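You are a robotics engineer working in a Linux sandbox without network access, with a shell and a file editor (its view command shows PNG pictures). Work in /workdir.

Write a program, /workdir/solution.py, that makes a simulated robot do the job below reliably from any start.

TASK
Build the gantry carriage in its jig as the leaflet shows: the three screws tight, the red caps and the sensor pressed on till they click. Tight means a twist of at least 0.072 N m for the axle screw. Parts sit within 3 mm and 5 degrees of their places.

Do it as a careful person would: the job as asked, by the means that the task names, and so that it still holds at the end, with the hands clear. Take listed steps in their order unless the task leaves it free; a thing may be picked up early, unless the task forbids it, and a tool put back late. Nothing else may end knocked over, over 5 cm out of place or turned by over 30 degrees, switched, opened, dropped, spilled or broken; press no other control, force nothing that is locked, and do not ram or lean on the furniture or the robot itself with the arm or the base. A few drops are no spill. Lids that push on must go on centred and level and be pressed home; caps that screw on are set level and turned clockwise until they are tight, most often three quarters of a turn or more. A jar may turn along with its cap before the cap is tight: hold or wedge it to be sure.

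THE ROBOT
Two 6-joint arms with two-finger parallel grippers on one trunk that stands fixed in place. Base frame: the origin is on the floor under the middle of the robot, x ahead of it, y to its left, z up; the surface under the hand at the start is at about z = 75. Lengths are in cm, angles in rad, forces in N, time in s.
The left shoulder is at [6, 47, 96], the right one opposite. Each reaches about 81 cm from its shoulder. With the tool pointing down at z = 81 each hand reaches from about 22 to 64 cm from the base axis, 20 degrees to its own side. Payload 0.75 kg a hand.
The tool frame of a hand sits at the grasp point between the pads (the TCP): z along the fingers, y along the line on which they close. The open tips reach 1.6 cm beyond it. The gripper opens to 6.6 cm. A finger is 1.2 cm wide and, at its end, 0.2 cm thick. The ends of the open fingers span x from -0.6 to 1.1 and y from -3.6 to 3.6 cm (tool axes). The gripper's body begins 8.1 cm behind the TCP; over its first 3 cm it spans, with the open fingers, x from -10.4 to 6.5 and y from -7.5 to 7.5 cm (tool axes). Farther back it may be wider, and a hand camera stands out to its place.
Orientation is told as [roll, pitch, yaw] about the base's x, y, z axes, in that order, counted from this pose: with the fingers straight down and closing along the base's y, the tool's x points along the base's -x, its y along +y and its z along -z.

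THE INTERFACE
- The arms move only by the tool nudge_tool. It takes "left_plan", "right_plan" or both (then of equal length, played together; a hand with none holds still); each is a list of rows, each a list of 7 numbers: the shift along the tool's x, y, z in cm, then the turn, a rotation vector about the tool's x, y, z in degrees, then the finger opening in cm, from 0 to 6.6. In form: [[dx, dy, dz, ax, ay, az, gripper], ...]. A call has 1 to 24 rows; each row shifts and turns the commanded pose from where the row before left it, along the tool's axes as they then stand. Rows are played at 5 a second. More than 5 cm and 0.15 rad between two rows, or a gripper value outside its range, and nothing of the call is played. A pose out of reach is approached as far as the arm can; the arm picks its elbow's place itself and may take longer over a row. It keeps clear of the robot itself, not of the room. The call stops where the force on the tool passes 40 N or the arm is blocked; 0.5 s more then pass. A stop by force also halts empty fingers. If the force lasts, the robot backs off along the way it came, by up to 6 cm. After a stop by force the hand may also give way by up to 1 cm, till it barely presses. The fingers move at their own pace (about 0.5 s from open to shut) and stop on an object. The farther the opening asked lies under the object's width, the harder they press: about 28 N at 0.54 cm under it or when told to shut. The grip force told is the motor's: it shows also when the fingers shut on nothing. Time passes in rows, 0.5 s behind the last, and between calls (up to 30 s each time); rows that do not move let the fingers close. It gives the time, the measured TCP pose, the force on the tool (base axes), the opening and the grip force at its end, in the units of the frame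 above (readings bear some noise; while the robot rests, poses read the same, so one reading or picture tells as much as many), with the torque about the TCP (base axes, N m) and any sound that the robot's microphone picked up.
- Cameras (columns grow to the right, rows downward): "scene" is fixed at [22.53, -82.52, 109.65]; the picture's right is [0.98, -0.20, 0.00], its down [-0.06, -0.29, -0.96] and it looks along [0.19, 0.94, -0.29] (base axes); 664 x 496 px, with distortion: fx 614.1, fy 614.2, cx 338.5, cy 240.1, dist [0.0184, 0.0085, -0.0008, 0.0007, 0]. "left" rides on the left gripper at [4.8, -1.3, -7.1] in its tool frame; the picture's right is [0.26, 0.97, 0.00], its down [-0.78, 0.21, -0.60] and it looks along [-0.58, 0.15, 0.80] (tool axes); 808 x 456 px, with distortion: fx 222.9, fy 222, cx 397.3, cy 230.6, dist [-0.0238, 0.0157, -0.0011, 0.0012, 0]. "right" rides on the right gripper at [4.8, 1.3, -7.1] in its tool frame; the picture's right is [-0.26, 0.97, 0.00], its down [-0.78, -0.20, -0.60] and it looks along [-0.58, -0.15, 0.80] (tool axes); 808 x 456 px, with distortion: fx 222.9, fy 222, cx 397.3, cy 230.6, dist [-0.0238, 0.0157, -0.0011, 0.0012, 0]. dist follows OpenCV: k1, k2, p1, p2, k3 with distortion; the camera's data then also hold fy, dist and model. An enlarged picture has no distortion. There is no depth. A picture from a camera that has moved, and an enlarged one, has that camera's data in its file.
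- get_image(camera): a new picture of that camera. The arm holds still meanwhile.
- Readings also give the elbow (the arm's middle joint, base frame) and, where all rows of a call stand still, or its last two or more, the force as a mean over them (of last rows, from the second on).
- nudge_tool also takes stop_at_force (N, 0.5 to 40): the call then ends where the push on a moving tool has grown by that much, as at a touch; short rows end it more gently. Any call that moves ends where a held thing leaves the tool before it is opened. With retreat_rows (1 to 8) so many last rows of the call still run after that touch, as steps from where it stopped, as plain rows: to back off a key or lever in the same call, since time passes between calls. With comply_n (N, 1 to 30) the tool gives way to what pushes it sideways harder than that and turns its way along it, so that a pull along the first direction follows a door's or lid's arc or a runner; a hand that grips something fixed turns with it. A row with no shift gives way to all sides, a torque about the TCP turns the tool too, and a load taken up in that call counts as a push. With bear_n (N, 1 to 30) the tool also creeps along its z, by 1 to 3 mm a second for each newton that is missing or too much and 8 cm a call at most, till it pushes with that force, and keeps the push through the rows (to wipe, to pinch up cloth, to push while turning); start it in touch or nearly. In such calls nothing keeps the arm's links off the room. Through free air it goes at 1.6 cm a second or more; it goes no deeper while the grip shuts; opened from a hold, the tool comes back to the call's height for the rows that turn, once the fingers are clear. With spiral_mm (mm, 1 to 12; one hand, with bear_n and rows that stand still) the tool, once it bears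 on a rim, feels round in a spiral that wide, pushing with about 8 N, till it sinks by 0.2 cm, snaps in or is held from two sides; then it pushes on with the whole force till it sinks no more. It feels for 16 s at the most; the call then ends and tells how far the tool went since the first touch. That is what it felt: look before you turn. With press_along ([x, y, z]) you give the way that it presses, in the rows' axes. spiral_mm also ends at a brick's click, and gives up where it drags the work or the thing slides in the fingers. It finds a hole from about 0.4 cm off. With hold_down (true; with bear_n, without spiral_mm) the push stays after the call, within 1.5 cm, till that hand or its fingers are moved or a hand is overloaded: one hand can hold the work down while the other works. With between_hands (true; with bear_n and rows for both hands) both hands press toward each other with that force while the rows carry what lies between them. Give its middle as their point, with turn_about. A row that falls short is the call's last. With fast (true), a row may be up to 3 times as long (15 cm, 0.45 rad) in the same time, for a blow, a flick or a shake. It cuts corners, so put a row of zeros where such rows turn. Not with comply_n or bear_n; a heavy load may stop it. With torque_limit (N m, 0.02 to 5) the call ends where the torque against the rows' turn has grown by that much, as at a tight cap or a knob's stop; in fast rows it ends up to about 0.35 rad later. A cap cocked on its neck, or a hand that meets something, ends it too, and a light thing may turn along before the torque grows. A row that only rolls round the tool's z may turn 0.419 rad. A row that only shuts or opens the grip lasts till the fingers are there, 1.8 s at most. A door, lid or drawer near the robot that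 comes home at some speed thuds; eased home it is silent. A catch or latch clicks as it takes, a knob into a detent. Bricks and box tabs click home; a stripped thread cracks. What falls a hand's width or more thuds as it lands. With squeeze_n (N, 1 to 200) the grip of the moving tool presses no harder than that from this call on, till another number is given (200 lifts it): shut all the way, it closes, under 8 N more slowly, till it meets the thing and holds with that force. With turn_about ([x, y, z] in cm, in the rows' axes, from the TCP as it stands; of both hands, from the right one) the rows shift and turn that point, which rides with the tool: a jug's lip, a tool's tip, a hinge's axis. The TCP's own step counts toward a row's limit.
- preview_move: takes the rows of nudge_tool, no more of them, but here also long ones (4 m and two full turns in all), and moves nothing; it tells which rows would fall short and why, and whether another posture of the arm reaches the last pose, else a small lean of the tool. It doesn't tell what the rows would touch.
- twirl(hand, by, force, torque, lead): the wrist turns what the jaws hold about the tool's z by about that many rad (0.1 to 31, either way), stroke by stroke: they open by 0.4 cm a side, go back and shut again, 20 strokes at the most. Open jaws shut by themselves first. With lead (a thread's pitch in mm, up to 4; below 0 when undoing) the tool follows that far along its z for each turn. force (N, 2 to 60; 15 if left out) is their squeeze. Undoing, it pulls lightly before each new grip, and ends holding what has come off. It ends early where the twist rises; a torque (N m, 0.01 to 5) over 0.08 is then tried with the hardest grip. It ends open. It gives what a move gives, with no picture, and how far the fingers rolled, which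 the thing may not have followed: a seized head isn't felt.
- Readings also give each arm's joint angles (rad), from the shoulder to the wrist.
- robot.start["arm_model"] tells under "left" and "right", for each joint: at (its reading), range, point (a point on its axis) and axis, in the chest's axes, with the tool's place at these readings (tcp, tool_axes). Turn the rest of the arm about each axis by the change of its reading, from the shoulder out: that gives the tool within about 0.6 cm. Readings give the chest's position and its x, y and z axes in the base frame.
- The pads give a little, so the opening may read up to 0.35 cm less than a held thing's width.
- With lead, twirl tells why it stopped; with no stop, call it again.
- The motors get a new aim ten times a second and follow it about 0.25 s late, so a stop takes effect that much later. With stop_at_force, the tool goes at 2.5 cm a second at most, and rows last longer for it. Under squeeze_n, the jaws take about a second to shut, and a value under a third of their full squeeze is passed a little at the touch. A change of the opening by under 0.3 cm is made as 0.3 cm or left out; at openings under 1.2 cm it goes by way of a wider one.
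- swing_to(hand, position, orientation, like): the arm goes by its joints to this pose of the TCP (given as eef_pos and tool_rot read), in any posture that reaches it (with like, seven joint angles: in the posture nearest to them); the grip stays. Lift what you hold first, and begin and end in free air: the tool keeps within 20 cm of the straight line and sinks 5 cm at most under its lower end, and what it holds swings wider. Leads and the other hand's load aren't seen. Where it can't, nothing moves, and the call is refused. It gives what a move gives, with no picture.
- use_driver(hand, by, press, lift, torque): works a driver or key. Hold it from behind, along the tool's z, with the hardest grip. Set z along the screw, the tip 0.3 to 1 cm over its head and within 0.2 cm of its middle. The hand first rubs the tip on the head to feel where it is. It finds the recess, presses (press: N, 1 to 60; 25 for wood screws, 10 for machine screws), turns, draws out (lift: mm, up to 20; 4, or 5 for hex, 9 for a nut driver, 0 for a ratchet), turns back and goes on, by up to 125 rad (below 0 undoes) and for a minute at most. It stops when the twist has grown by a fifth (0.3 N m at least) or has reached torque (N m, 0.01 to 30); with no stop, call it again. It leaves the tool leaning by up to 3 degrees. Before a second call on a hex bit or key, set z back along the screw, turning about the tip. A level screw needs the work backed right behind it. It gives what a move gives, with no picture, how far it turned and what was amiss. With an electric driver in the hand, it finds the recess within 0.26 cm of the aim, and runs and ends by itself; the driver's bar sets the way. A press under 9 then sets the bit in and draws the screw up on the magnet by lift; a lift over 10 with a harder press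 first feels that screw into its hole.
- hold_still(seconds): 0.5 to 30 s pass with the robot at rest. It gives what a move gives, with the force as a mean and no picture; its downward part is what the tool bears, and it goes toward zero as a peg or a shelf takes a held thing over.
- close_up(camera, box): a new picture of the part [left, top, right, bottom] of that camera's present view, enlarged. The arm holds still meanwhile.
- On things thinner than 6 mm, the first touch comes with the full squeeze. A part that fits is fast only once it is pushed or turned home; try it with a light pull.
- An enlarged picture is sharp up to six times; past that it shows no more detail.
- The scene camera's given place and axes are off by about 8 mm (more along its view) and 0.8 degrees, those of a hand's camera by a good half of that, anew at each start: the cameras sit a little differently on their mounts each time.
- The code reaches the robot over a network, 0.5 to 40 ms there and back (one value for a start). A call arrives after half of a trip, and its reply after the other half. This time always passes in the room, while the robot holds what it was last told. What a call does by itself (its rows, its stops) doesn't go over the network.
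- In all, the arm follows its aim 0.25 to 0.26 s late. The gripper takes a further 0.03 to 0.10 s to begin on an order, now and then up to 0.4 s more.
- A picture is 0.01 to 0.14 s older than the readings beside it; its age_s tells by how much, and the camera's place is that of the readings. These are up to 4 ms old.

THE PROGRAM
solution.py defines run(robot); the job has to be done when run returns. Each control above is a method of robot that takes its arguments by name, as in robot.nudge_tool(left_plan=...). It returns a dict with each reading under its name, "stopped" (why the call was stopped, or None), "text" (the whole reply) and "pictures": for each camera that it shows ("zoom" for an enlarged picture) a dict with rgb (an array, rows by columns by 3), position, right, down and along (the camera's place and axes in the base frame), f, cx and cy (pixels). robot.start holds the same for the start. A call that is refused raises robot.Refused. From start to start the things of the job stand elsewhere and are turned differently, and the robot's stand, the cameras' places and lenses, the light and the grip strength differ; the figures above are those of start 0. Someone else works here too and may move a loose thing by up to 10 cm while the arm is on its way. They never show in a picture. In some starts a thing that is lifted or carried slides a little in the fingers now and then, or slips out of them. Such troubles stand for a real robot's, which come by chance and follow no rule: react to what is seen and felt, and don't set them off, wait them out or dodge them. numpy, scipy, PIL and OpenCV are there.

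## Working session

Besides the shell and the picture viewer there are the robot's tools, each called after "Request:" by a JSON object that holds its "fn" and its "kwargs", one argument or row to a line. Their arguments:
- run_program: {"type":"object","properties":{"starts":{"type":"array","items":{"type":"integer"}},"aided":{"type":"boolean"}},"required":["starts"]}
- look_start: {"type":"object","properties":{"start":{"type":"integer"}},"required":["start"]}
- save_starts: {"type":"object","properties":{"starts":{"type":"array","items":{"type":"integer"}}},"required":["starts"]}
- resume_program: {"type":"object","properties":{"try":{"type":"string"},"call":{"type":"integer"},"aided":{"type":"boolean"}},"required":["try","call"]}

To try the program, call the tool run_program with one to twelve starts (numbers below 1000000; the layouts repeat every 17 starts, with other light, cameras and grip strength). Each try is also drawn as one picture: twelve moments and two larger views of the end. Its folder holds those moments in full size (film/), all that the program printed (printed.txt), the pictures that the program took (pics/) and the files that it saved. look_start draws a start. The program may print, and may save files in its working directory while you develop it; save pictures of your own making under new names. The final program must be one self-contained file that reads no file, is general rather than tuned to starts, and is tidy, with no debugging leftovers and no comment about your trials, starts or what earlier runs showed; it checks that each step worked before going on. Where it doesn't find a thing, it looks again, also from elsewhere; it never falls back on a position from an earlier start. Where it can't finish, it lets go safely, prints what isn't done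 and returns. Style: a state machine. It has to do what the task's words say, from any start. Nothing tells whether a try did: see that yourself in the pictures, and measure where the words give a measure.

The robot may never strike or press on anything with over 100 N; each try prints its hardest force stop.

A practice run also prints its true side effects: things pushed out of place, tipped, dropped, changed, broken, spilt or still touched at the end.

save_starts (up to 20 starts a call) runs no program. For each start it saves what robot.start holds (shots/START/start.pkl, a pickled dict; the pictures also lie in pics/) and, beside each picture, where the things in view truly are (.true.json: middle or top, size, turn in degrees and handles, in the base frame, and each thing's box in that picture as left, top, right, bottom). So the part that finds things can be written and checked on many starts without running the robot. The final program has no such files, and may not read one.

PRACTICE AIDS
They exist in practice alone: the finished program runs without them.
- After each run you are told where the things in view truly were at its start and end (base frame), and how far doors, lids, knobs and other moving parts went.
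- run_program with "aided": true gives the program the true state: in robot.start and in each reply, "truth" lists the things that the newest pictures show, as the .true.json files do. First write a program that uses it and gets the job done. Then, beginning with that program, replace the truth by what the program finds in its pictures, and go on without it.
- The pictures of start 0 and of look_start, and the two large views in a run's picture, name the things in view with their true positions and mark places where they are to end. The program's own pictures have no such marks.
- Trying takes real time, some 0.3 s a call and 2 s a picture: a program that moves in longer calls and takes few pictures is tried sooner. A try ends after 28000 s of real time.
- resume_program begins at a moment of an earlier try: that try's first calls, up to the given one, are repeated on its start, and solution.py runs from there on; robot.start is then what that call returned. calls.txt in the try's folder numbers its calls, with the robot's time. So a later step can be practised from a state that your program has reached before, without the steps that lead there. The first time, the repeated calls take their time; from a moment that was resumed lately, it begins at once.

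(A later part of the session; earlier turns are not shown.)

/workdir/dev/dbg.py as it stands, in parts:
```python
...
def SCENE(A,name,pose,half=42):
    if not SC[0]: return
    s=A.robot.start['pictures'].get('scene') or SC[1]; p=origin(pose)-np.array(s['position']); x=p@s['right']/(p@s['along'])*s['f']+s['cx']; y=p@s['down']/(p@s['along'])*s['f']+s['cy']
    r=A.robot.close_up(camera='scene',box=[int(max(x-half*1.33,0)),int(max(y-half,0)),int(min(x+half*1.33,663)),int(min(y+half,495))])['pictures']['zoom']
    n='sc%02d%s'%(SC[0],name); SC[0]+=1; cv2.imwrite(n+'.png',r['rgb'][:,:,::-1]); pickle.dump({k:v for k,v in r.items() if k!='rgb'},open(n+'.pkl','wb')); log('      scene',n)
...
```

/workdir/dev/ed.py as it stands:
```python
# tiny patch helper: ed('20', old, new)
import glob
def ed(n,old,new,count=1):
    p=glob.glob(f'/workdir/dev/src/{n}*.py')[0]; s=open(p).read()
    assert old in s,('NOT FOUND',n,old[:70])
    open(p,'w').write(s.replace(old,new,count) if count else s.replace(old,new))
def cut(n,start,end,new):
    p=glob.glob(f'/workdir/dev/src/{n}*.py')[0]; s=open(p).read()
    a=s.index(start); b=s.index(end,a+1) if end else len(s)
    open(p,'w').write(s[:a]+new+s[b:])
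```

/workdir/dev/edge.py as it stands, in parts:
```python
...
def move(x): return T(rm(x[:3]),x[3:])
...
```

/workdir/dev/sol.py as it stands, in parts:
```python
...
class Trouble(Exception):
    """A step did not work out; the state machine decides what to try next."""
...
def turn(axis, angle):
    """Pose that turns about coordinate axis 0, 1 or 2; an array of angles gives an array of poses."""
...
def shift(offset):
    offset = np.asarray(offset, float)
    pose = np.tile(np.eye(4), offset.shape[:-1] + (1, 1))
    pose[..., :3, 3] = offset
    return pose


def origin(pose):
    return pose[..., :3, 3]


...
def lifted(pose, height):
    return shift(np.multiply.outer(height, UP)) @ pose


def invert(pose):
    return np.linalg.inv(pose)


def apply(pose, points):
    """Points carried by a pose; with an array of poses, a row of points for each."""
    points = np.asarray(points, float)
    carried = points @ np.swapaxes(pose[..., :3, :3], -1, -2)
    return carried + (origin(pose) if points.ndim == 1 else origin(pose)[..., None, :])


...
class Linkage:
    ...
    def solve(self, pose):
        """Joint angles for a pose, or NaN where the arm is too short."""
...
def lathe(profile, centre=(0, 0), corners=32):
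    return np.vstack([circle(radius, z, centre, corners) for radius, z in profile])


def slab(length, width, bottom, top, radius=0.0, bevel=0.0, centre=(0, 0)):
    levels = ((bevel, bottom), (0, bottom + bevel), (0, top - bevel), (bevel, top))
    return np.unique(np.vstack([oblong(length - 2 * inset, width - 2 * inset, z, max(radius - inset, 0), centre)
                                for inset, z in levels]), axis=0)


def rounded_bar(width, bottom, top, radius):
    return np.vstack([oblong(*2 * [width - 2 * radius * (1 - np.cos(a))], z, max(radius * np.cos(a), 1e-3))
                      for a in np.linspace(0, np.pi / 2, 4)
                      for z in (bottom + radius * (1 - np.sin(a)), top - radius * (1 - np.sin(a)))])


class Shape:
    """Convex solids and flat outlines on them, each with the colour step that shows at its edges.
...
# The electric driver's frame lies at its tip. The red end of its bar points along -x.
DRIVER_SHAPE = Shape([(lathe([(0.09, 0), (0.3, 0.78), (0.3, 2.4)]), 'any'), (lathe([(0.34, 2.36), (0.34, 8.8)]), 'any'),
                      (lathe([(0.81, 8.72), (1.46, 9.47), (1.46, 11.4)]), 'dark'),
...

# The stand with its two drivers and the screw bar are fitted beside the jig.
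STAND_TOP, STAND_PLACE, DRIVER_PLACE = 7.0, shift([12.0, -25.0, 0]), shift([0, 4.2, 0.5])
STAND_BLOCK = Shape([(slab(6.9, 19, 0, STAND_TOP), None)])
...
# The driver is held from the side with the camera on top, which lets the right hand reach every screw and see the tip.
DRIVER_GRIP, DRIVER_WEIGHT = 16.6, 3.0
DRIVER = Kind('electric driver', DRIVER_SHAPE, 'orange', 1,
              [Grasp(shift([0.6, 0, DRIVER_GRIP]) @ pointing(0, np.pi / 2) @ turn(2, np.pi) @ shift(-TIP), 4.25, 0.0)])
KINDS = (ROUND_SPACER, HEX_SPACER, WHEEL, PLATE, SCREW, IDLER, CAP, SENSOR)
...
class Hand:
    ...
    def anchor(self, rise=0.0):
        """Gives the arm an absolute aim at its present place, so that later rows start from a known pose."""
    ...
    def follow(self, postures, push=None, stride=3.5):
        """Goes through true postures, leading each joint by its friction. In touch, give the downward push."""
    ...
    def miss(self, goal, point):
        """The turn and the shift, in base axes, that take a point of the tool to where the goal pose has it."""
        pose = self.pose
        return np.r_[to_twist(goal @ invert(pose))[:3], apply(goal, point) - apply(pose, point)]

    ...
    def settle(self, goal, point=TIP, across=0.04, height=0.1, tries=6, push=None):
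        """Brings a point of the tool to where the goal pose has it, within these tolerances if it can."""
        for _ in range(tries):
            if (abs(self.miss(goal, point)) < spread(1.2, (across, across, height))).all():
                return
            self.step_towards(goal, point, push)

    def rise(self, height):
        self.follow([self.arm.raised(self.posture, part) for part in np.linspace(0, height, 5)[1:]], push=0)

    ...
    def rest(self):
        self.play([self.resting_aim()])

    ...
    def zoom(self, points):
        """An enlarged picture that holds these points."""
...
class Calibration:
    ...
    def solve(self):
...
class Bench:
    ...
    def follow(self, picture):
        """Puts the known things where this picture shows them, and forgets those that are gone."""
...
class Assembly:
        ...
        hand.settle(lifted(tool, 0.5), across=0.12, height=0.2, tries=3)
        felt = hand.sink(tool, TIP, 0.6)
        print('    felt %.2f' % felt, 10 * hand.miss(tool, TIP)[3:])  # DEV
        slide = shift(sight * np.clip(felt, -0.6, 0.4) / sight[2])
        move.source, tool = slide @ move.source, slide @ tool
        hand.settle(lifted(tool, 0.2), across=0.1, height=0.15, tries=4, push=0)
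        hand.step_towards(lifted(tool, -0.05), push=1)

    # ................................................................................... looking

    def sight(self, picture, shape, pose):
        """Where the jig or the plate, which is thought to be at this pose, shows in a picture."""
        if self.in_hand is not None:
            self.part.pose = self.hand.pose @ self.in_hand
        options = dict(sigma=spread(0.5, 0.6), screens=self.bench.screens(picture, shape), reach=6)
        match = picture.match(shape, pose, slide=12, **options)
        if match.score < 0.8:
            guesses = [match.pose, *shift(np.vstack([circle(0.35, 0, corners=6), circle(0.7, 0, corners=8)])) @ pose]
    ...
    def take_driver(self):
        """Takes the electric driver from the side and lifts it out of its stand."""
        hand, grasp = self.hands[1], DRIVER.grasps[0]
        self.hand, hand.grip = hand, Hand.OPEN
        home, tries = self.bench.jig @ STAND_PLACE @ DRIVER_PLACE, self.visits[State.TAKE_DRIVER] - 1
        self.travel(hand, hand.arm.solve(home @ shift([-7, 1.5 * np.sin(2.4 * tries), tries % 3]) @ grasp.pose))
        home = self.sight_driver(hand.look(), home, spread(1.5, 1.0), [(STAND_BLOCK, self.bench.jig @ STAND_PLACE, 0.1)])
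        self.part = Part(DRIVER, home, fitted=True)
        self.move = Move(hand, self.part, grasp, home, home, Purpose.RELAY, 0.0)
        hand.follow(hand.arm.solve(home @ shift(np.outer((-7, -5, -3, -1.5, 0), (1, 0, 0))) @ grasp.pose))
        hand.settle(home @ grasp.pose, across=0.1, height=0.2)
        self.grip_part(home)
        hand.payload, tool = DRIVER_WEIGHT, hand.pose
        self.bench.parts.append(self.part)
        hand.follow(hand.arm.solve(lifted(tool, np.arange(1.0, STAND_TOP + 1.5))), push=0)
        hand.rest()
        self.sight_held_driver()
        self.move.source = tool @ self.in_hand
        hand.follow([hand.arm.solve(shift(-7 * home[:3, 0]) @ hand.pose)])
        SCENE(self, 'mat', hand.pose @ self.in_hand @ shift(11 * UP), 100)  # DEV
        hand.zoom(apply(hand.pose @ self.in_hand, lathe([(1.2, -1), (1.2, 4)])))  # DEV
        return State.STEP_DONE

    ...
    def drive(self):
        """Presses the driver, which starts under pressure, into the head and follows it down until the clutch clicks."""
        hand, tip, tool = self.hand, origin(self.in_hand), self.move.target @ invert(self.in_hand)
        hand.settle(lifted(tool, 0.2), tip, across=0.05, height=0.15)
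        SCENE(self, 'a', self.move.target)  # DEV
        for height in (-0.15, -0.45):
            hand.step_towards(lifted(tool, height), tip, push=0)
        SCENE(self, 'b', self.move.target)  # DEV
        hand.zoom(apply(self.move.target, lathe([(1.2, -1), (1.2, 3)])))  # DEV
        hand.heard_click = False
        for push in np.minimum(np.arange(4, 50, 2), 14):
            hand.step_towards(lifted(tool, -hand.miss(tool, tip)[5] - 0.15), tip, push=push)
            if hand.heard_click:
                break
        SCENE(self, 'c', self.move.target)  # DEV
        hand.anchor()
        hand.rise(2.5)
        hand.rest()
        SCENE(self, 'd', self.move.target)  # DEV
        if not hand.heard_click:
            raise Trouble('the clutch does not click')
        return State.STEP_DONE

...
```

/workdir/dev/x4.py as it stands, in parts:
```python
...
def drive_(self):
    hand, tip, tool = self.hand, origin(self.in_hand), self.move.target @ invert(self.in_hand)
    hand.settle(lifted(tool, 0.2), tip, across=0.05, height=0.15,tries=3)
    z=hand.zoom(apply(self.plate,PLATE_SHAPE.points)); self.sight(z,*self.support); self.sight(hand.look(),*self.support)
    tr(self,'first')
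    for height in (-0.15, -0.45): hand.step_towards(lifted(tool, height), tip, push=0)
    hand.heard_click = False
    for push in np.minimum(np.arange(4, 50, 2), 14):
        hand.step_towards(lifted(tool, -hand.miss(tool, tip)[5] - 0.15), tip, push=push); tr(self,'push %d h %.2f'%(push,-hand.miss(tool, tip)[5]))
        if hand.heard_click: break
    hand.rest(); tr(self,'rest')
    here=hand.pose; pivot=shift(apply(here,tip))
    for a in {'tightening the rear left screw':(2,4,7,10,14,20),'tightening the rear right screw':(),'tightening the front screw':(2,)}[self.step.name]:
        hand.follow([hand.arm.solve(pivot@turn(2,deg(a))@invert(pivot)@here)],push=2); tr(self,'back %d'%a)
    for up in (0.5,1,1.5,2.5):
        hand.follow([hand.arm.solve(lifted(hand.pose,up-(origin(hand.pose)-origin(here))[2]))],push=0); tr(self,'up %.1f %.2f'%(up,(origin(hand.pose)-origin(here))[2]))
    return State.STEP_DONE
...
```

View /workdir/v/a.png

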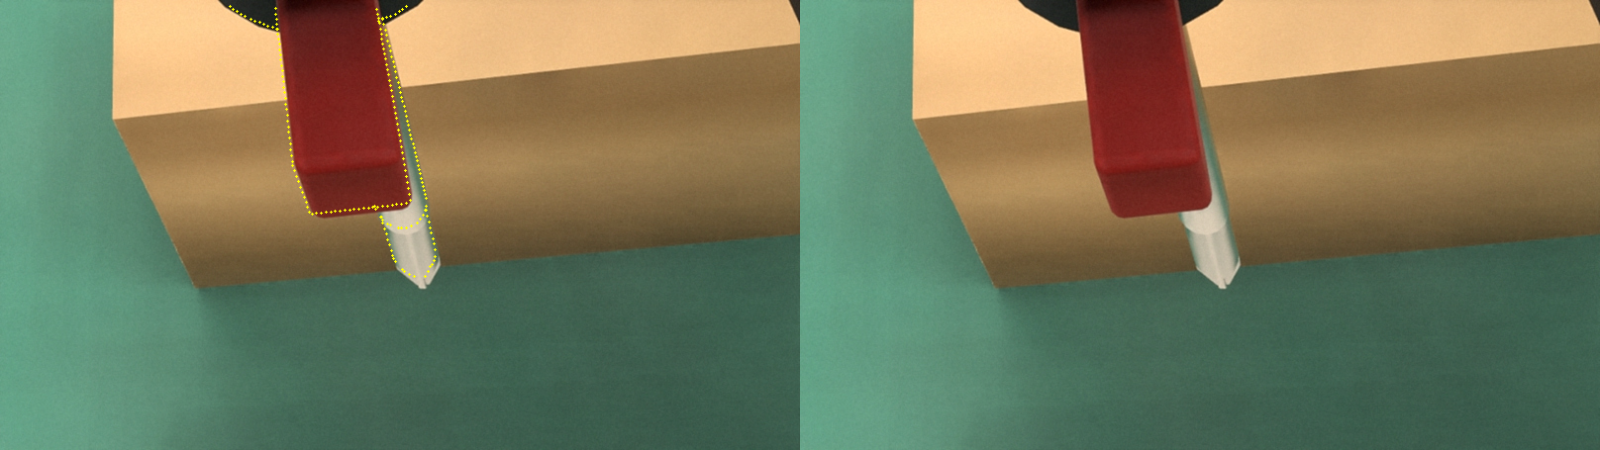

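View /workdir/v/b.png

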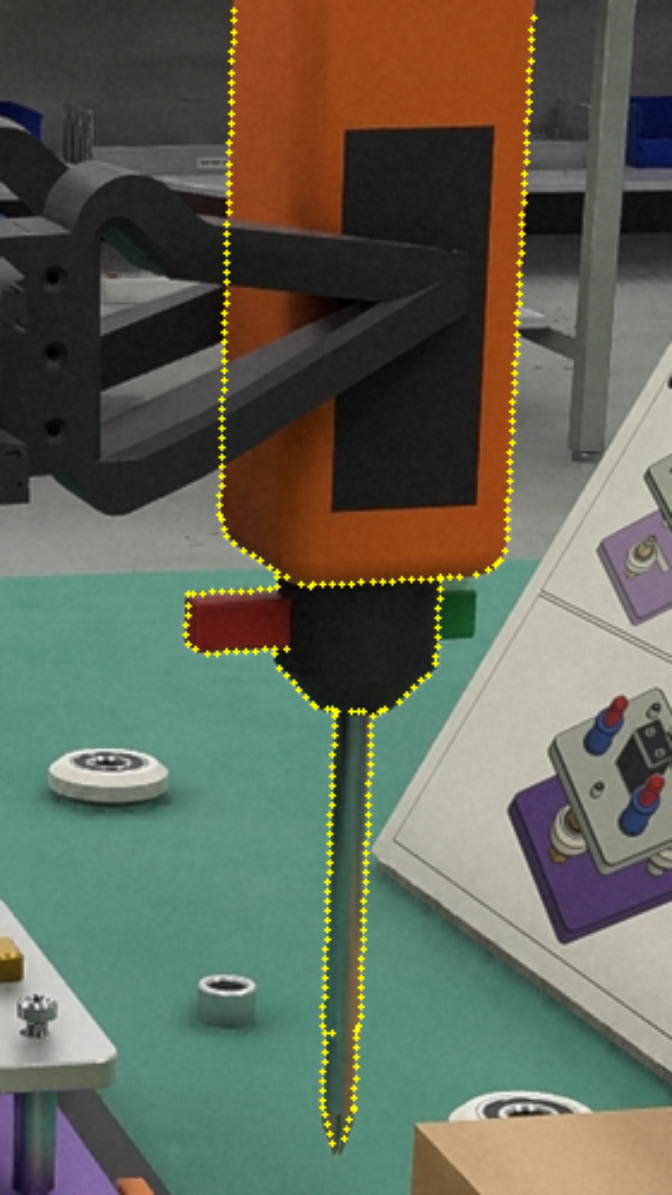

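```bash
cd /workdir/dev; grep -h "gripped 3\.[6-9]" ../runs/053_start14[0-4]/log.txt | cut -c1-18 | sort | uniq -c | head -20; python3 - <<'EOF'
from ed import *
cut('20',"DRIVER_SHAPE = ","# The stand with",'''DRIVER_SHAPE = Shape([(lathe([(0.07, 0), (0.29, 0.72), (0.29, 2.35)]), 'any'), (lathe([(0.33, 2.31), (0.33, 8.62)]), 'any'),
                      (lathe([(0.79, 8.55), (1.43, 9.28), (1.43, 11.17)]), 'dark'),
                      (slab(3.06, 0.78, 9.68, 10.6, 0, 0.04, (-1.53, 0)), 'red'), (rounded_bar(4.17, 11.07, 21.85, 0.6), 'warm')])

''')
ed('20',"shift([0, 4.2, 0.5])","shift([0.1, 4.3, 0.9])")
ed('25',"= 16.6, 3.0","= 16.3, 3.0")
ed('25',"shift(-TIP), 4.25, 0.0)","shift(-TIP), 4.2, 0.0)")
ed('90',"""        hand.anchor()
        hand.rise(2.5)
        hand.rest()
        SCENE(self, 'd', self.move.target)  # DEV
""","""        print('    ends at %.2f' % -hand.miss(tool, tip)[5], hand.heard_click)  # DEV
        self.draw_bit()
        SCENE(self, 'd', self.move.target)  # DEV
""")
ed('90',"""    # ................................................................................... looking
""",'''    def draw_bit(self):
        """Draws the bit out of the recess, turning it back within its play so that it does not bind."""
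        hand = self.hand
        for _ in range(4):
            hand.rest()
            tip = shift(origin(hand.pose @ self.in_hand))
            tool = tip @ turn(2, deg(3)) @ invert(tip) @ hand.pose
            hand.follow(hand.arm.solve(lifted(tool, np.array([0, 0, 0.5, 1.0, 1.6, 2.2]))), push=0)
            print('    drawn', -hand.miss(tool, TIP)[5], hand.force)  # DEV
            if hand.miss(tool, TIP)[5] < -1.2:
                return hand.rest()
        raise Trouble('the bit sticks in the screw')

    # ................................................................................... looking
''')
ed('90',"for height in (-0.15, -0.45):","for height in (-0.05, -0.2):")
ed('90',"hand.settle(lifted(tool, 0.2), tip, across=0.05, height=0.15)","hand.settle(lifted(tool, 0.35), tip, across=0.07, height=0.15)")
ed('90',"        hand.zoom(apply(hand.pose @ self.in_hand, lathe([(1.2, -1), (1.2, 4)])))  # DEV\n","")
ed('90',"        SCENE(self, 'mat', hand.pose @ self.in_hand @ shift(11 * UP), 100)  # DEV\n","")
ed('90',"        hand.zoom(apply(self.move.target, lathe([(1.2, -1), (1.2, 3)])))  # DEV\n","")
EOF
cd /workdir; dev/rs 0 0 False "SC[0]=1; LIMIT[0]=3600; A.steps=[s for s in A.steps if (s.kind in (PLATE,SCREW) or 'driver' in s.name) and 'starting' not in s.name]"
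```

```text
      1     gripped 3.71 [
      1     gripped 3.72 [
      2     gripped 3.74 [
      1     gripped 3.75 [
      2     gripped 3.76 [
      2     gripped 3.77 [
      3     gripped 3.78 [
```

Request:
{"fn": "run_program", "kwargs": {
  "starts": [154,156,158,160,162,167]
}}

```text
start 154: the program ran to its end; ended at 500 s after 464 calls; force stops 0; side effects: none; picture: runs/060_start154/film.png
truly, at the start (base frame, cm): round spacer middle [56.6, -11.3, 75.5], turned -157.0 degrees; round spacer middle [48.6, 5.7, 75.5], turned -23.0 degrees; hexagon spacer middle [26.3, 7.6, 75.5], turned -156.0 degrees; round spacer middle [44.8, 8.5, 75.5], turned -116.0 degrees; round spacer middle [57.2, 21.8, 75.5], turned 110.0 degrees; hexagon spacer middle [23.3, 32.0, 75.5], turned 80.0 degrees; guide wheel middle [43.5, 17.9, 75.5], turned 2.0 degrees; guide wheel middle [47.1, 34.0, 75.5], turned 137.0 degrees; guide wheel middle [46.7, 26.5, 75.5], turned 69.0 degrees; tool plate middle [28.1, 19.3, 76.6], turned 100.0 degrees; belt idler middle [50.4, -6.6, 75.7], turned 178.0 degrees; belt idler middle [36.7, -23.1, 75.7], turned 5.0 degrees; axle screw middle [24.9, -8.2, 75.3], turned 51.0 degrees; axle screw middle [35.3, -27.6, 75.3], turned -51.0 degrees; axle screw middle [22.2, -25.2, 75.3], turned -165.0 degrees; idler cap middle [32.5, -31.6, 75.5], turned -165.0 degrees
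truly, at the end (base frame, cm): round spacer middle [56.6, -11.3, 75.5], turned -157.0 degrees; round spacer middle [48.6, 5.7, 75.5], turned -23.0 degrees; hexagon spacer middle [26.3, 7.6, 75.5], turned -156.0 degrees; round spacer middle [44.8, 8.5, 75.5], turned -116.0 degrees; round spacer middle [57.2, 21.8, 75.5], turned 110.0 degrees; hexagon spacer middle [23.3, 32.0, 75.5], turned 80.0 degrees; guide wheel middle [43.5, 17.9, 75.5], turned 2.0 degrees; guide wheel middle [47.1, 34.0, 75.5], turned 137.0 degrees; guide wheel middle [46.7, 26.5, 75.5], turned 69.0 degrees; tool plate middle [39.5, -4.2, 81.0], turned -90.0 degrees; belt idler middle [50.4, -6.6, 75.7], turned 178.0 degrees; belt idler middle [36.7, -23.1, 75.7], turned 5.0 degrees; axle screw middle [43.1, -8.4, 79.8], turned 168.0 degrees; axle screw middle [43.1, 0.0, 79.8], turned 137.0 degrees; axle screw middle [35.9, -4.2, 79.8], turned -97.0 degrees; idler cap middle [32.5, -31.6, 75.5], turned -165.0 degrees
left 0 DONE calls 464 cpu 38 wall 532 recov 0 | way [[43.0, -25.0, 94.0], [29.0, -45.0, 103.0], [29.0, -45.0, 103.0]] 3.5

start 156: the program ran to its end; ended at 541 s after 517 calls; force stops 1, the hardest at 50 N; side effects: none; picture: runs/060_start156/film.png
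truly, at the start (base frame, cm): round spacer middle [41.9, -12.4, 75.5], turned -148.0 degrees; round spacer middle [50.8, 17.1, 75.5], turned 27.0 degrees; hexagon spacer middle [63.4, 15.4, 75.5], turned -120.0 degrees; round spacer middle [55.9, -5.3, 75.5], turned -27.0 degrees; round spacer middle [36.8, 34.9, 75.5], turned -85.0 degrees; hexagon spacer middle [61.6, 26.5, 75.5], turned 136.0 degrees; guide wheel middle [61.3, -7.3, 75.5], turned -99.0 degrees; guide wheel middle [60.2, 34.4, 75.5], turned 3.0 degrees; guide wheel middle [60.3, 10.2, 75.5], turned 166.0 degrees; tool plate middle [40.2, 25.1, 76.6], turned -176.0 degrees; belt idler middle [35.2, -27.5, 75.7], turned 113.0 degrees; belt idler middle [60.7, 2.8, 75.7], turned -113.0 degrees; axle screw middle [31.1, 8.4, 75.3], turned -103.0 degrees; axle screw middle [37.1, -13.0, 75.3], turned -38.0 degrees; axle screw middle [42.2, -17.0, 75.3], turned 132.0 degrees; idler cap middle [51.0, -10.2, 75.5], turned 49.0 degrees
truly, at the end (base frame, cm): round spacer middle [41.9, -12.4, 75.5], turned -148.0 degrees; round spacer middle [50.8, 17.1, 75.5], turned 27.0 degrees; hexagon spacer middle [63.4, 15.4, 75.5], turned -120.0 degrees; round spacer middle [55.9, -5.3, 75.5], turned -27.0 degrees; round spacer middle [36.8, 34.9, 75.5], turned -85.0 degrees; hexagon spacer middle [61.6, 26.5, 75.5], turned 136.0 degrees; guide wheel middle [61.3, -7.3, 75.5], turned -99.0 degrees; guide wheel middle [60.2, 34.4, 75.5], turned 3.0 degrees; guide wheel middle [60.3, 10.2, 75.5], turned 166.0 degrees; tool plate middle [44.6, 5.8, 81.0], turned -90.0 degrees; belt idler middle [35.2, -27.5, 75.7], turned 113.0 degrees; belt idler middle [60.7, 2.8, 75.7], turned -113.0 degrees; axle screw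 middle [48.1, 10.0, 79.8], turned -80.0 degrees; axle screw middle [48.1, 1.6, 79.8], turned 119.0 degrees; axle screw middle [40.9, 5.8, 79.8], turned 42.0 degrees; idler cap middle [51.0, -10.2, 75.5], turned 49.0 degrees
left 0 DONE calls 517 cpu 36 wall 570 recov 1 | way [[48.0, -14.0, 94.0], [29.0, -45.0, 103.0], [29.0, -45.0, 103.0]] 3.5

start 158: the program ran to its end; ended at 514 s after 470 calls; force stops 0; side effects: none; picture: runs/060_start158/film.png
truly, at the start (base frame, cm): round spacer middle [54.5, 9.9, 75.5], turned -172.0 degrees; round spacer middle [38.7, 24.0, 75.5], turned 127.0 degrees; hexagon spacer middle [54.7, 28.6, 75.5], turned -93.0 degrees; round spacer middle [33.0, 23.4, 75.5], turned 75.0 degrees; round spacer middle [45.5, 48.4, 75.5], turned 26.0 degrees; hexagon spacer middle [60.6, 11.1, 75.5], turned -15.0 degrees; guide wheel middle [54.6, 22.1, 75.5], turned 176.0 degrees; guide wheel middle [54.6, 41.7, 75.5], turned 96.0 degrees; guide wheel middle [61.5, 46.2, 75.5], turned -10.0 degrees; tool plate middle [43.2, 33.9, 76.6], turned 22.0 degrees; belt idler middle [37.3, -0.9, 75.7], turned 73.0 degrees; belt idler middle [42.3, -2.9, 75.7], turned 56.0 degrees; axle screw middle [38.8, -23.8, 75.3], turned 98.0 degrees; axle screw middle [34.2, -17.0, 75.3], turned 122.0 degrees; axle screw middle [32.0, 13.7, 75.3], turned 82.0 degrees; idler cap middle [27.2, 7.5, 75.5], turned -118.0 degrees
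truly, at the end (base frame, cm): round spacer middle [54.5, 9.9, 75.5], turned -172.0 degrees; round spacer middle [38.7, 24.0, 75.5], turned 127.0 degrees; hexagon spacer middle [54.7, 28.6, 75.5], turned -93.0 degrees; round spacer middle [33.0, 23.4, 75.5], turned 75.0 degrees; round spacer middle [45.5, 48.4, 75.5], turned 26.0 degrees; hexagon spacer middle [60.6, 11.1, 75.5], turned -15.0 degrees; guide wheel middle [54.6, 22.1, 75.5], turned 176.0 degrees; guide wheel middle [54.6, 41.7, 75.5], turned 96.0 degrees; guide wheel middle [61.5, 46.2, 75.5], turned -10.0 degrees; tool plate middle [44.5, 10.8, 81.0], turned -91.0 degrees; belt idler middle [37.3, -0.9, 75.7], turned 73.0 degrees; belt idler middle [42.3, -2.9, 75.7], turned 56.0 degrees; axle screw middle [48.1, 6.6, 79.8], turned -148.0 degrees; axle screw middle [40.9, 10.8, 79.8], turned 60.0 degrees; axle screw middle [48.1, 15.0, 79.8], turned -54.0 degrees; idler cap middle [27.2, 7.5, 75.5], turned -118.0 degrees
left 0 DONE calls 470 cpu 44 wall 555 recov 0 | way [[48.0, -9.0, 94.0], [29.0, -45.0, 103.0], [29.0, -45.0, 103.0]] 3.5

start 160: the program ran to its end; ended at 805 s after 771 calls; force stops 2, the hardest at 49 N; side effects: none; picture: runs/060_start160/film.png
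truly, at the start (base frame, cm): round spacer middle [27.1, 2.2, 75.5], turned 119.0 degrees; round spacer middle [56.4, 29.0, 75.5], turned -1.0 degrees; hexagon spacer middle [52.9, 12.8, 75.5], turned -88.0 degrees; round spacer middle [56.9, 33.7, 75.5], turned -107.0 degrees; round spacer middle [48.8, 34.8, 75.5], turned -19.0 degrees; hexagon spacer middle [48.2, -4.6, 75.5], turned 109.0 degrees; guide wheel middle [52.4, 23.4, 75.5], turned 45.0 degrees; guide wheel middle [55.8, -8.0, 75.5], turned -102.0 degrees; guide wheel middle [39.8, 35.1, 75.5], turned 111.0 degrees; tool plate middle [35.1, 22.2, 76.6], turned -98.0 degrees; belt idler middle [28.1, 10.6, 75.7], turned 122.0 degrees; belt idler middle [50.1, -10.5, 75.7], turned 78.0 degrees; axle screw middle [57.2, 7.6, 75.3], turned -50.0 degrees; axle screw middle [28.7, -11.0, 75.3], turned -27.0 degrees; axle screw middle [40.6, -32.4, 75.3], turned 95.0 degrees; idler cap middle [23.5, 3.5, 75.5], turned 110.0 degrees
truly, at the end (base frame, cm): round spacer middle [27.1, 2.2, 75.5], turned 119.0 degrees; round spacer middle [56.4, 29.0, 75.5], turned -1.0 degrees; hexagon spacer middle [52.9, 12.8, 75.5], turned -88.0 degrees; round spacer middle [56.9, 33.7, 75.5], turned -107.0 degrees; round spacer middle [48.8, 34.8, 75.5], turned -19.0 degrees; hexagon spacer middle [48.2, -4.6, 75.5], turned 109.0 degrees; guide wheel middle [52.4, 23.4, 75.5], turned 45.0 degrees; guide wheel middle [55.8, -8.0, 75.5], turned -102.0 degrees; guide wheel middle [39.8, 35.1, 75.5], turned 111.0 degrees; tool plate middle [39.9, -0.3, 81.7], turned -94.0 degrees; belt idler middle [28.1, 10.6, 75.7], turned 122.0 degrees; belt idler middle [50.1, -10.5, 75.7], turned 78.0 degrees; axle screw middle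 [43.8, 3.6, 80.5], turned -99.0 degrees; axle screw middle [43.5, -11.9, 75.5], turned 136.0 degrees; axle screw middle [36.4, -0.1, 81.0], turned 166.0 degrees; idler cap middle [23.5, 3.5, 75.5], turned 110.0 degrees
left 3 DONE calls 771 cpu 72 wall 992 recov 11 | way [[43.0, -11.0, 104.0], [29.0, -45.0, 103.0], [29.0, -45.0, 103.0]] 3.5

start 162: the program ran to its end; ended at 515 s after 470 calls; force stops 0; side effects: none; picture: runs/060_start162/film.png
truly, at the start (base frame, cm): round spacer middle [27.1, -9.5, 75.5], turned 35.0 degrees; round spacer middle [43.2, 15.3, 75.5], turned 42.0 degrees; hexagon spacer middle [55.1, -5.0, 75.5], turned 140.0 degrees; round spacer middle [55.9, -13.0, 75.5], turned 166.0 degrees; round spacer middle [54.8, 4.0, 75.5], turned -94.0 degrees; hexagon spacer middle [50.9, -16.2, 75.5], turned 3.0 degrees; guide wheel middle [45.7, 5.2, 75.5], turned 12.0 degrees; guide wheel middle [29.1, 2.0, 75.5], turned 137.0 degrees; guide wheel middle [50.2, 19.9, 75.5], turned -154.0 degrees; tool plate middle [30.9, 15.0, 76.6], turned 49.0 degrees; belt idler middle [33.9, -47.1, 75.7], turned -85.0 degrees; belt idler middle [32.4, -28.5, 75.7], turned -35.0 degrees; axle screw middle [50.5, -10.0, 75.3], turned -4.0 degrees; axle screw middle [39.7, -25.6, 75.3], turned -15.0 degrees; axle screw middle [48.1, -2.6, 75.3], turned -39.0 degrees; idler cap middle [28.8, -39.5, 75.5], turned 125.0 degrees
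truly, at the end (base frame, cm): round spacer middle [27.1, -9.5, 75.5], turned 35.0 degrees; round spacer middle [43.2, 15.3, 75.5], turned 42.0 degrees; hexagon spacer middle [55.1, -5.0, 75.5], turned 140.0 degrees; round spacer middle [55.9, -13.0, 75.5], turned 166.0 degrees; round spacer middle [54.8, 4.0, 75.5], turned -94.0 degrees; hexagon spacer middle [50.9, -16.2, 75.5], turned 3.0 degrees; guide wheel middle [45.7, 5.2, 75.5], turned 12.0 degrees; guide wheel middle [29.1, 2.0, 75.5], turned 137.0 degrees; guide wheel middle [50.2, 19.9, 75.5], turned -154.0 degrees; tool plate middle [39.5, -9.2, 81.0], turned -90.0 degrees; belt idler middle [33.9, -47.1, 75.7], turned -85.0 degrees; belt idler middle [32.4, -28.5, 75.7], turned -35.0 degrees; axle screw middle [43.1, -5.0, 79.8], turned 80.0 degrees; axle screw middle [43.1, -13.4, 79.8], turned 165.0 degrees; axle screw middle [35.9, -9.2, 79.8], turned 96.0 degrees; idler cap middle [28.8, -39.5, 75.5], turned 125.0 degrees
left 0 DONE calls 470 cpu 39 wall 531 recov 2 | way [[43.0, -29.0, 95.0], [29.0, -45.0, 103.0], [29.0, -45.0, 103.0]] 3.5

start 167: the program ran to its end; ended at 448 s after 447 calls; force stops 0; side effects: none; picture: runs/060_start167/film.png
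truly, at the start (base frame, cm): round spacer middle [31.7, -13.9, 75.5], turned 30.0 degrees; round spacer middle [48.6, -1.1, 75.5], turned -112.0 degrees; hexagon spacer middle [46.3, 18.2, 75.5], turned 47.0 degrees; round spacer middle [50.3, 19.2, 75.5], turned 103.0 degrees; round spacer middle [54.3, 10.5, 75.5], turned 167.0 degrees; hexagon spacer middle [22.7, 1.2, 75.5], turned 2.0 degrees; guide wheel middle [28.5, 5.9, 75.5], turned -80.0 degrees; guide wheel middle [39.8, 26.0, 75.5], turned -176.0 degrees; guide wheel middle [29.5, 34.2, 75.5], turned 67.0 degrees; tool plate middle [28.8, 21.3, 76.6], turned -101.0 degrees; belt idler middle [52.7, 5.5, 75.7], turned 11.0 degrees; belt idler middle [37.1, -19.5, 75.7], turned -152.0 degrees; axle screw middle [56.9, -1.6, 75.3], turned 74.0 degrees; axle screw middle [49.1, -9.0, 75.3], turned 126.0 degrees; axle screw middle [31.3, -25.8, 75.3], turned 101.0 degrees; idler cap middle [21.3, -32.1, 75.5], turned 138.0 degrees
truly, at the end (base frame, cm): round spacer middle [31.7, -13.9, 75.5], turned 30.0 degrees; round spacer middle [48.6, -1.1, 75.5], turned -112.0 degrees; hexagon spacer middle [46.3, 18.2, 75.5], turned 47.0 degrees; round spacer middle [50.3, 19.2, 75.5], turned 103.0 degrees; round spacer middle [54.3, 10.5, 75.5], turned 167.0 degrees; hexagon spacer middle [22.7, 1.2, 75.5], turned 2.0 degrees; guide wheel middle [28.5, 5.9, 75.5], turned -80.0 degrees; guide wheel middle [39.8, 26.0, 75.5], turned -176.0 degrees; guide wheel middle [29.5, 34.2, 75.5], turned 67.0 degrees; tool plate middle [39.5, 0.9, 81.0], turned -90.0 degrees; belt idler middle [52.7, 5.5, 75.7], turned 11.0 degrees; belt idler middle [37.1, -19.5, 75.7], turned -152.0 degrees; axle screw middle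 [43.1, -3.4, 79.8], turned 153.0 degrees; axle screw middle [35.9, 0.8, 79.8], turned 53.0 degrees; axle screw middle [43.1, 5.0, 79.8], turned 71.0 degrees; idler cap middle [21.3, -32.1, 75.5], turned 138.0 degrees
left 0 DONE calls 447 cpu 31 wall 500 recov 0 | way [[43.0, -20.0, 95.0], [29.0, -45.0, 103.0], [29.0, -45.0, 103.0]] 3.5
```

```bash
cd /workdir; for s in 154 156 158 162 167; do echo == $s; sed -n '/^TAKE_DRIVER/,$p' runs/060_start$s/log.txt | grep "driver \|support\|tip \|head \|ends at\|drawn\|: \|attitude" | grep -v "^AIM\|heard: click" | cut -c1-150; done; grep -B12 -A3 "!! .*force" runs/060_start156/log.txt | cut -c1-200
```

```text
== 154
    driver 0.99 [-1.35 -1.9  -1.32] [-0.03 -0.5   0.12]
    driver 0.89 [-0.87 -1.19  0.27] [-0.45  0.23 -0.26]
    attitude -60 1.0812400749937725 [ 72.51  48.74  71.73 -94.93  81.69 -59.18]
    driver 0.95 [0.03 0.05 0.03] [ 0.01 -0.01 -0.07]
    support 0.97 [-0.02 -0.1   3.69] [ 0.26  0.29 -0.47]
    tip 0.82 [-1.2  -0.04  0.12]
    head 0.88 [-0.09 -0.01 -0.05]
    ends at -0.92 True
    drawn 2.019572193556229 [-0.1 -0.5 -8.8]
    attitude -60 1.0473986902731323 [ 69.61  39.17  91.12 -94.5   84.71 -49.49]
    driver 0.95 [ 0.22  0.14 -0.03] [ 0.05 -0.04  0.26]
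    support 0.90 [-0.15 -1.11  2.74] [-0.24  0.3  -0.74]
    tip 0.87 [-1.32  0.17  0.22]
    head 0.85 [-0.11  0.07  0.03]
    ends at -0.89 True
    drawn 2.164441357461399 [-0.8 -0.7 -8.3]
    attitude -60 1.03299645825573 [ 79.24  37.42  94.69 -94.22  85.35 -47.72]
    driver 0.96 [ 0.57 -0.01 -0.14] [-0.07 -0.13  0.28]
    support 0.82 [-1.61 -0.28  3.33] [-0.22  0.18 -0.63]
    tip 0.81 [-1.52 -0.19 -0.27]
    head 0.91 [ 0.07 -0.08 -0.06]
    ends at -0.89 True
    drawn 2.1264225917023083 [-1.   0.1 -8.8]
    driver 0.83 [ 1.03  0.21 -0.21] [ 0.07 -0.36  0.18]
    driver 0.99 [ 1.22 -0.05 -0.08] [ 1.11 -0.36  0.26]
== 156
    driver 0.99 [-3.03 -1.69 -2.62] [-0.13  0.16 -0.33]
    driver 0.97 [ 0.57 -0.5   0.  ] [-0.23 -0.24 -0.02]
    attitude -40 1.8705798159036526 [  67.58   57.52   53.99 -105.     56.72  -63.98]
    driver 0.89 [-0.08  0.1   0.11] [0.   0.02 0.15]
    support 0.92 [0.49 0.48 2.66] [ 0.22  0.16 -0.29]
    tip 0.82 [-0.9  -0.57 -0.26]
    head 0.92 [-0.08 -0.12 -0.07]
    ends at -0.88 True
    drawn 2.3045451918167004 [ 0.6  4.9 -8.2]
    attitude -55 1.2280073627076882 [ 67.46  54.26  60.59 -97.22  74.81 -64.19]
    driver 0.93 [0.43 0.31 0.46] [ 0.06 -0.13  0.12]
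    support 0.95 [ 0.01 -0.19  2.36] [-0.17  0.24 -0.26]
    tip 0.79 [-1.08 -0.26 -0.22]
    head 0.96 [-0.1  -0.03 -0.06]
    ends at -0.85 True
    drawn 2.2342742632918515 [-0.2  0.2 -9.2]
    attitude -55 1.2031261038498733 [ 75.24  52.08  65.   -97.65  75.41 -61.94]
    driver 0.94 [0.87 0.39 0.32] [ 0.09 -0.3   0.1 ]
    support 0.89 [-0.97  0.12  3.56] [-0.42 -0.09 -0.33]
    tip 0.82 [-0.74 -0.29 -0.29]
    head 0.96 [ 0.   -0.02 -0.07]
    ends at -0.91 True
    drawn 2.0828931605534677 [-0.1 -0.2 -8.2]
    driver 0.94 [-1.5   0.14  0.32] [-0.04  0.61  0.1 ]
    driver 0.99 [ 0.64 -0.15 -0.27] [-0.01 -0.27  0.12]
== 158
    driver 0.99 [-1.01 -1.97 -2.94] [-0.06 -0.19 -0.17]
    driver 0.96 [ 0.84 -1.93  0.23] [-0.77 -0.38 -0.01]
    attitude -25 2.6192756583777737 [  65.57   57.63   53.95 -118.56   39.61  -54.76]
    driver 0.94 [-0.1   0.15 -0.04] [0.03 0.02 0.11]
    support 0.93 [ 0.5  -0.55  2.15] [ 0.16 -0.3  -0.42]
    tip 0.86 [-0.78 -0.97 -0.28]
    head 0.84 [-0.06 -0.06 -0.19]
    ends at -0.86 True
    drawn 2.368487092864882 [-1.6 -0.3 -9.1]
    attitude -45 1.5126759476178804 [  68.2    54.54   60.21 -103.26   63.55  -62.12]
    driver 0.88 [-0.62  0.96  0.64] [0.28 0.25 0.24]
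    support 0.92 [ 0.31 -1.36  1.85] [ 0.06  0.11 -0.58]
    tip 0.89 [-0.95 -0.5  -0.13]
    head 0.94 [-0.02 -0.05 -0.14]
    ends at -0.80 True
    drawn 2.2948731488700105 [ 0.   0.5 -8.6]
    attitude -45 1.4944017057906585 [  75.41   53.29   62.75 -103.78   64.    -60.77]
    driver 0.87 [0.46 0.39 0.2 ] [ 0.07 -0.12  0.09]
    support 0.86 [-1.22 -1.16  2.93] [-0.47 -0.56 -0.75]
    tip 0.86 [-1.05 -0.54 -0.37]
    head 0.96 [ 0.05 -0.05 -0.08]
    ends at -0.94 True
    drawn 2.300928015451376 [-0.8  0.9 -8.6]
    driver 0.94 [1.98 0.4  0.54] [ 0.1  -0.7  -0.09]
    driver 0.99 [-1.14  0.21 -0.2 ] [0.13 1.57 0.31]
== 162
    driver 0.98 [-1.5  -2.11 -0.66] [-0.16  0.23 -0.34]
    driver 0.95 [-0.41  2.23  0.4 ] [ 0.67 -0.26 -0.23]
    attitude -60 1.0710089129098177 [ 70.43  43.48  82.36 -94.91  83.25 -53.87]
    driver 0.96 [-0.09  0.09  0.01] [0.02 0.05 0.01]
    support 0.92 [-0.43 -0.19  3.45] [0.11 0.35 0.29]
    tip 0.85 [-1.01 -0.34 -0.23]
    head 0.97 [-0.02 -0.05 -0.19]
    ends at -0.87 True
    drawn 2.692235256887912 [ 0.2  2.3 -8.7]
    attitude -60 1.0126928044880246 [ 67.    35.41  98.75 -93.8   86.1  -45.71]
    driver 0.94 [-0.52 -0.1   0.45] [-0.08  0.23 -0.07]
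    support 0.99 [-0.17 -0.35  2.04] [-0.35  0.16  0.25]
    tip 0.80 [-1.12 -0.11 -0.3 ]
    head 0.88 [-0.09 -0.06 -0.12]
    ends at -0.79 True
    drawn 2.3842153569859335 [-0.2  0.9 -9.3]
    attitude -60 0.9851426689083661 [ 77.48  33.22 103.21 -93.19  86.97 -43.48]
    driver 0.97 [ 0.29 -0.07  0.47] [-0.05 -0.06 -0.01]
    support 0.87 [-1.62 -0.96  3.2 ] [-0.62 -0.03  0.13]
    tip 0.87 [-0.67 -0.23 -0.32]
    head 0.96 [ 0.05  0.03 -0.13]
    ends at -0.91 True
    drawn 2.265259007844989 [-0.2 -0.1 -9.6]
    driver 0.97 [-0.53  0.1   0.54] [-0.05  0.29 -0.08]
    driver 0.98 [ 0.88 -0.31  0.08] [0.45 0.57 0.2 ]
== 167
    driver 0.97 [ 0.06  0.74 -0.04] [ 0.26 -0.5   0.13]
    driver 0.95 [-0.55  0.45  0.01] [0.06 0.07 0.08]
    attitude -55 1.2056756463442644 [ 73.03  53.43  62.24 -97.38  75.03 -63.36]
    driver 0.92 [ 0.14 -0.04 -0.04] [-0.03 -0.03  0.03]
    support 0.95 [-0.18  1.9   3.25] [ 0.16 -0.01  0.21]
    tip 0.88 [-0.93 -0.38 -0.01]
    head 0.99 [-0.05 -0.05 -0.09]
    ends at -0.86 True
    drawn 2.249647992875893 [-0.7 -0.7 -8.6]
    attitude -60 1.0759419104506078 [ 71.04  45.04  79.24 -94.96  82.77 -55.41]
    driver 0.98 [-0.96  0.29  0.18] [0.08 0.36 0.03]
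    support 0.99 [-0.13  1.56  3.27] [-0.05  0.06  0.  ]
    tip 0.90 [-1.3  -0.24  0.05]
    head 0.99 [-0.1  -0.05 -0.02]
    ends at -0.91 True
    drawn 2.3263481701230546 [ 1.1  2.5 -8. ]
    attitude -60 1.0718453251254374 [ 79.76  43.71  81.92 -94.92  83.18 -54.07]
    driver 0.95 [-0.11  0.31  0.2 ] [0.05 0.13 0.11]
    support 0.87 [-1.45  1.53  3.54] [-0.04  0.06  0.08]
    tip 0.87 [-1.19 -0.49 -0.2 ]
    head 0.99 [ 0.03 -0.03 -0.08]
    ends at -0.89 True
    drawn 2.2506323460503666 [ 0.   3.  -7.7]
    driver 0.94 [0.29 0.33 0.45] [ 0.08 -0.06  0.02]
    driver 0.98 [ 1.09 -0.95 -0.02] [-0.84 -0.23  0.28]
      pic #67
    located 0.95 [ 1.04 -1.55  2.1 ]
      step [ 0.16 -1.54  0.77] [ 0.   -0.01 -0.13] None [-1.7  1.9  3. ]
PICK call 157 t 161.8 w 154 
      step [-0.19 -1.06  0.44] [ 0.17 -0.04  0.21] None [-3.3  2.4  2.8]
      step [1.   0.74 0.82] [ 0.52 -0.41 -0.35] 0 [-3.6  2.1  2.9]
      step [ 0.17 -0.34 -0.25] [ 0.08 -0.45  0.06] 0 [-1.8  1.3 -0.7]
    gripped 2.38 [-0.56 -0.12 -0.73]
      pic #68
    held 0.89 [ 0.1   0.09 -0.14] [ 0.01  0.03 -0.04]
LAY_PLATE call 164 t 166.9 w 160 
      way [[41.0, 25.0, 81.0], [40.0, 12.0, 84.0], [45.0, 7.0, 84.0]] 3.5
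      !! 165 stopped in row 16 (left hand): the force on the tool passed its limit  []
tool plate: the left arm was stopped: stopped in row 16 (left hand): the force on the tool passed its limit at 50 N (the readings are from after the stop); the commanded pose is now the measured one
RECOVER call 166 t 172.6 w 167 
SET_DOWN call 167 t 173.9 w 168 
```

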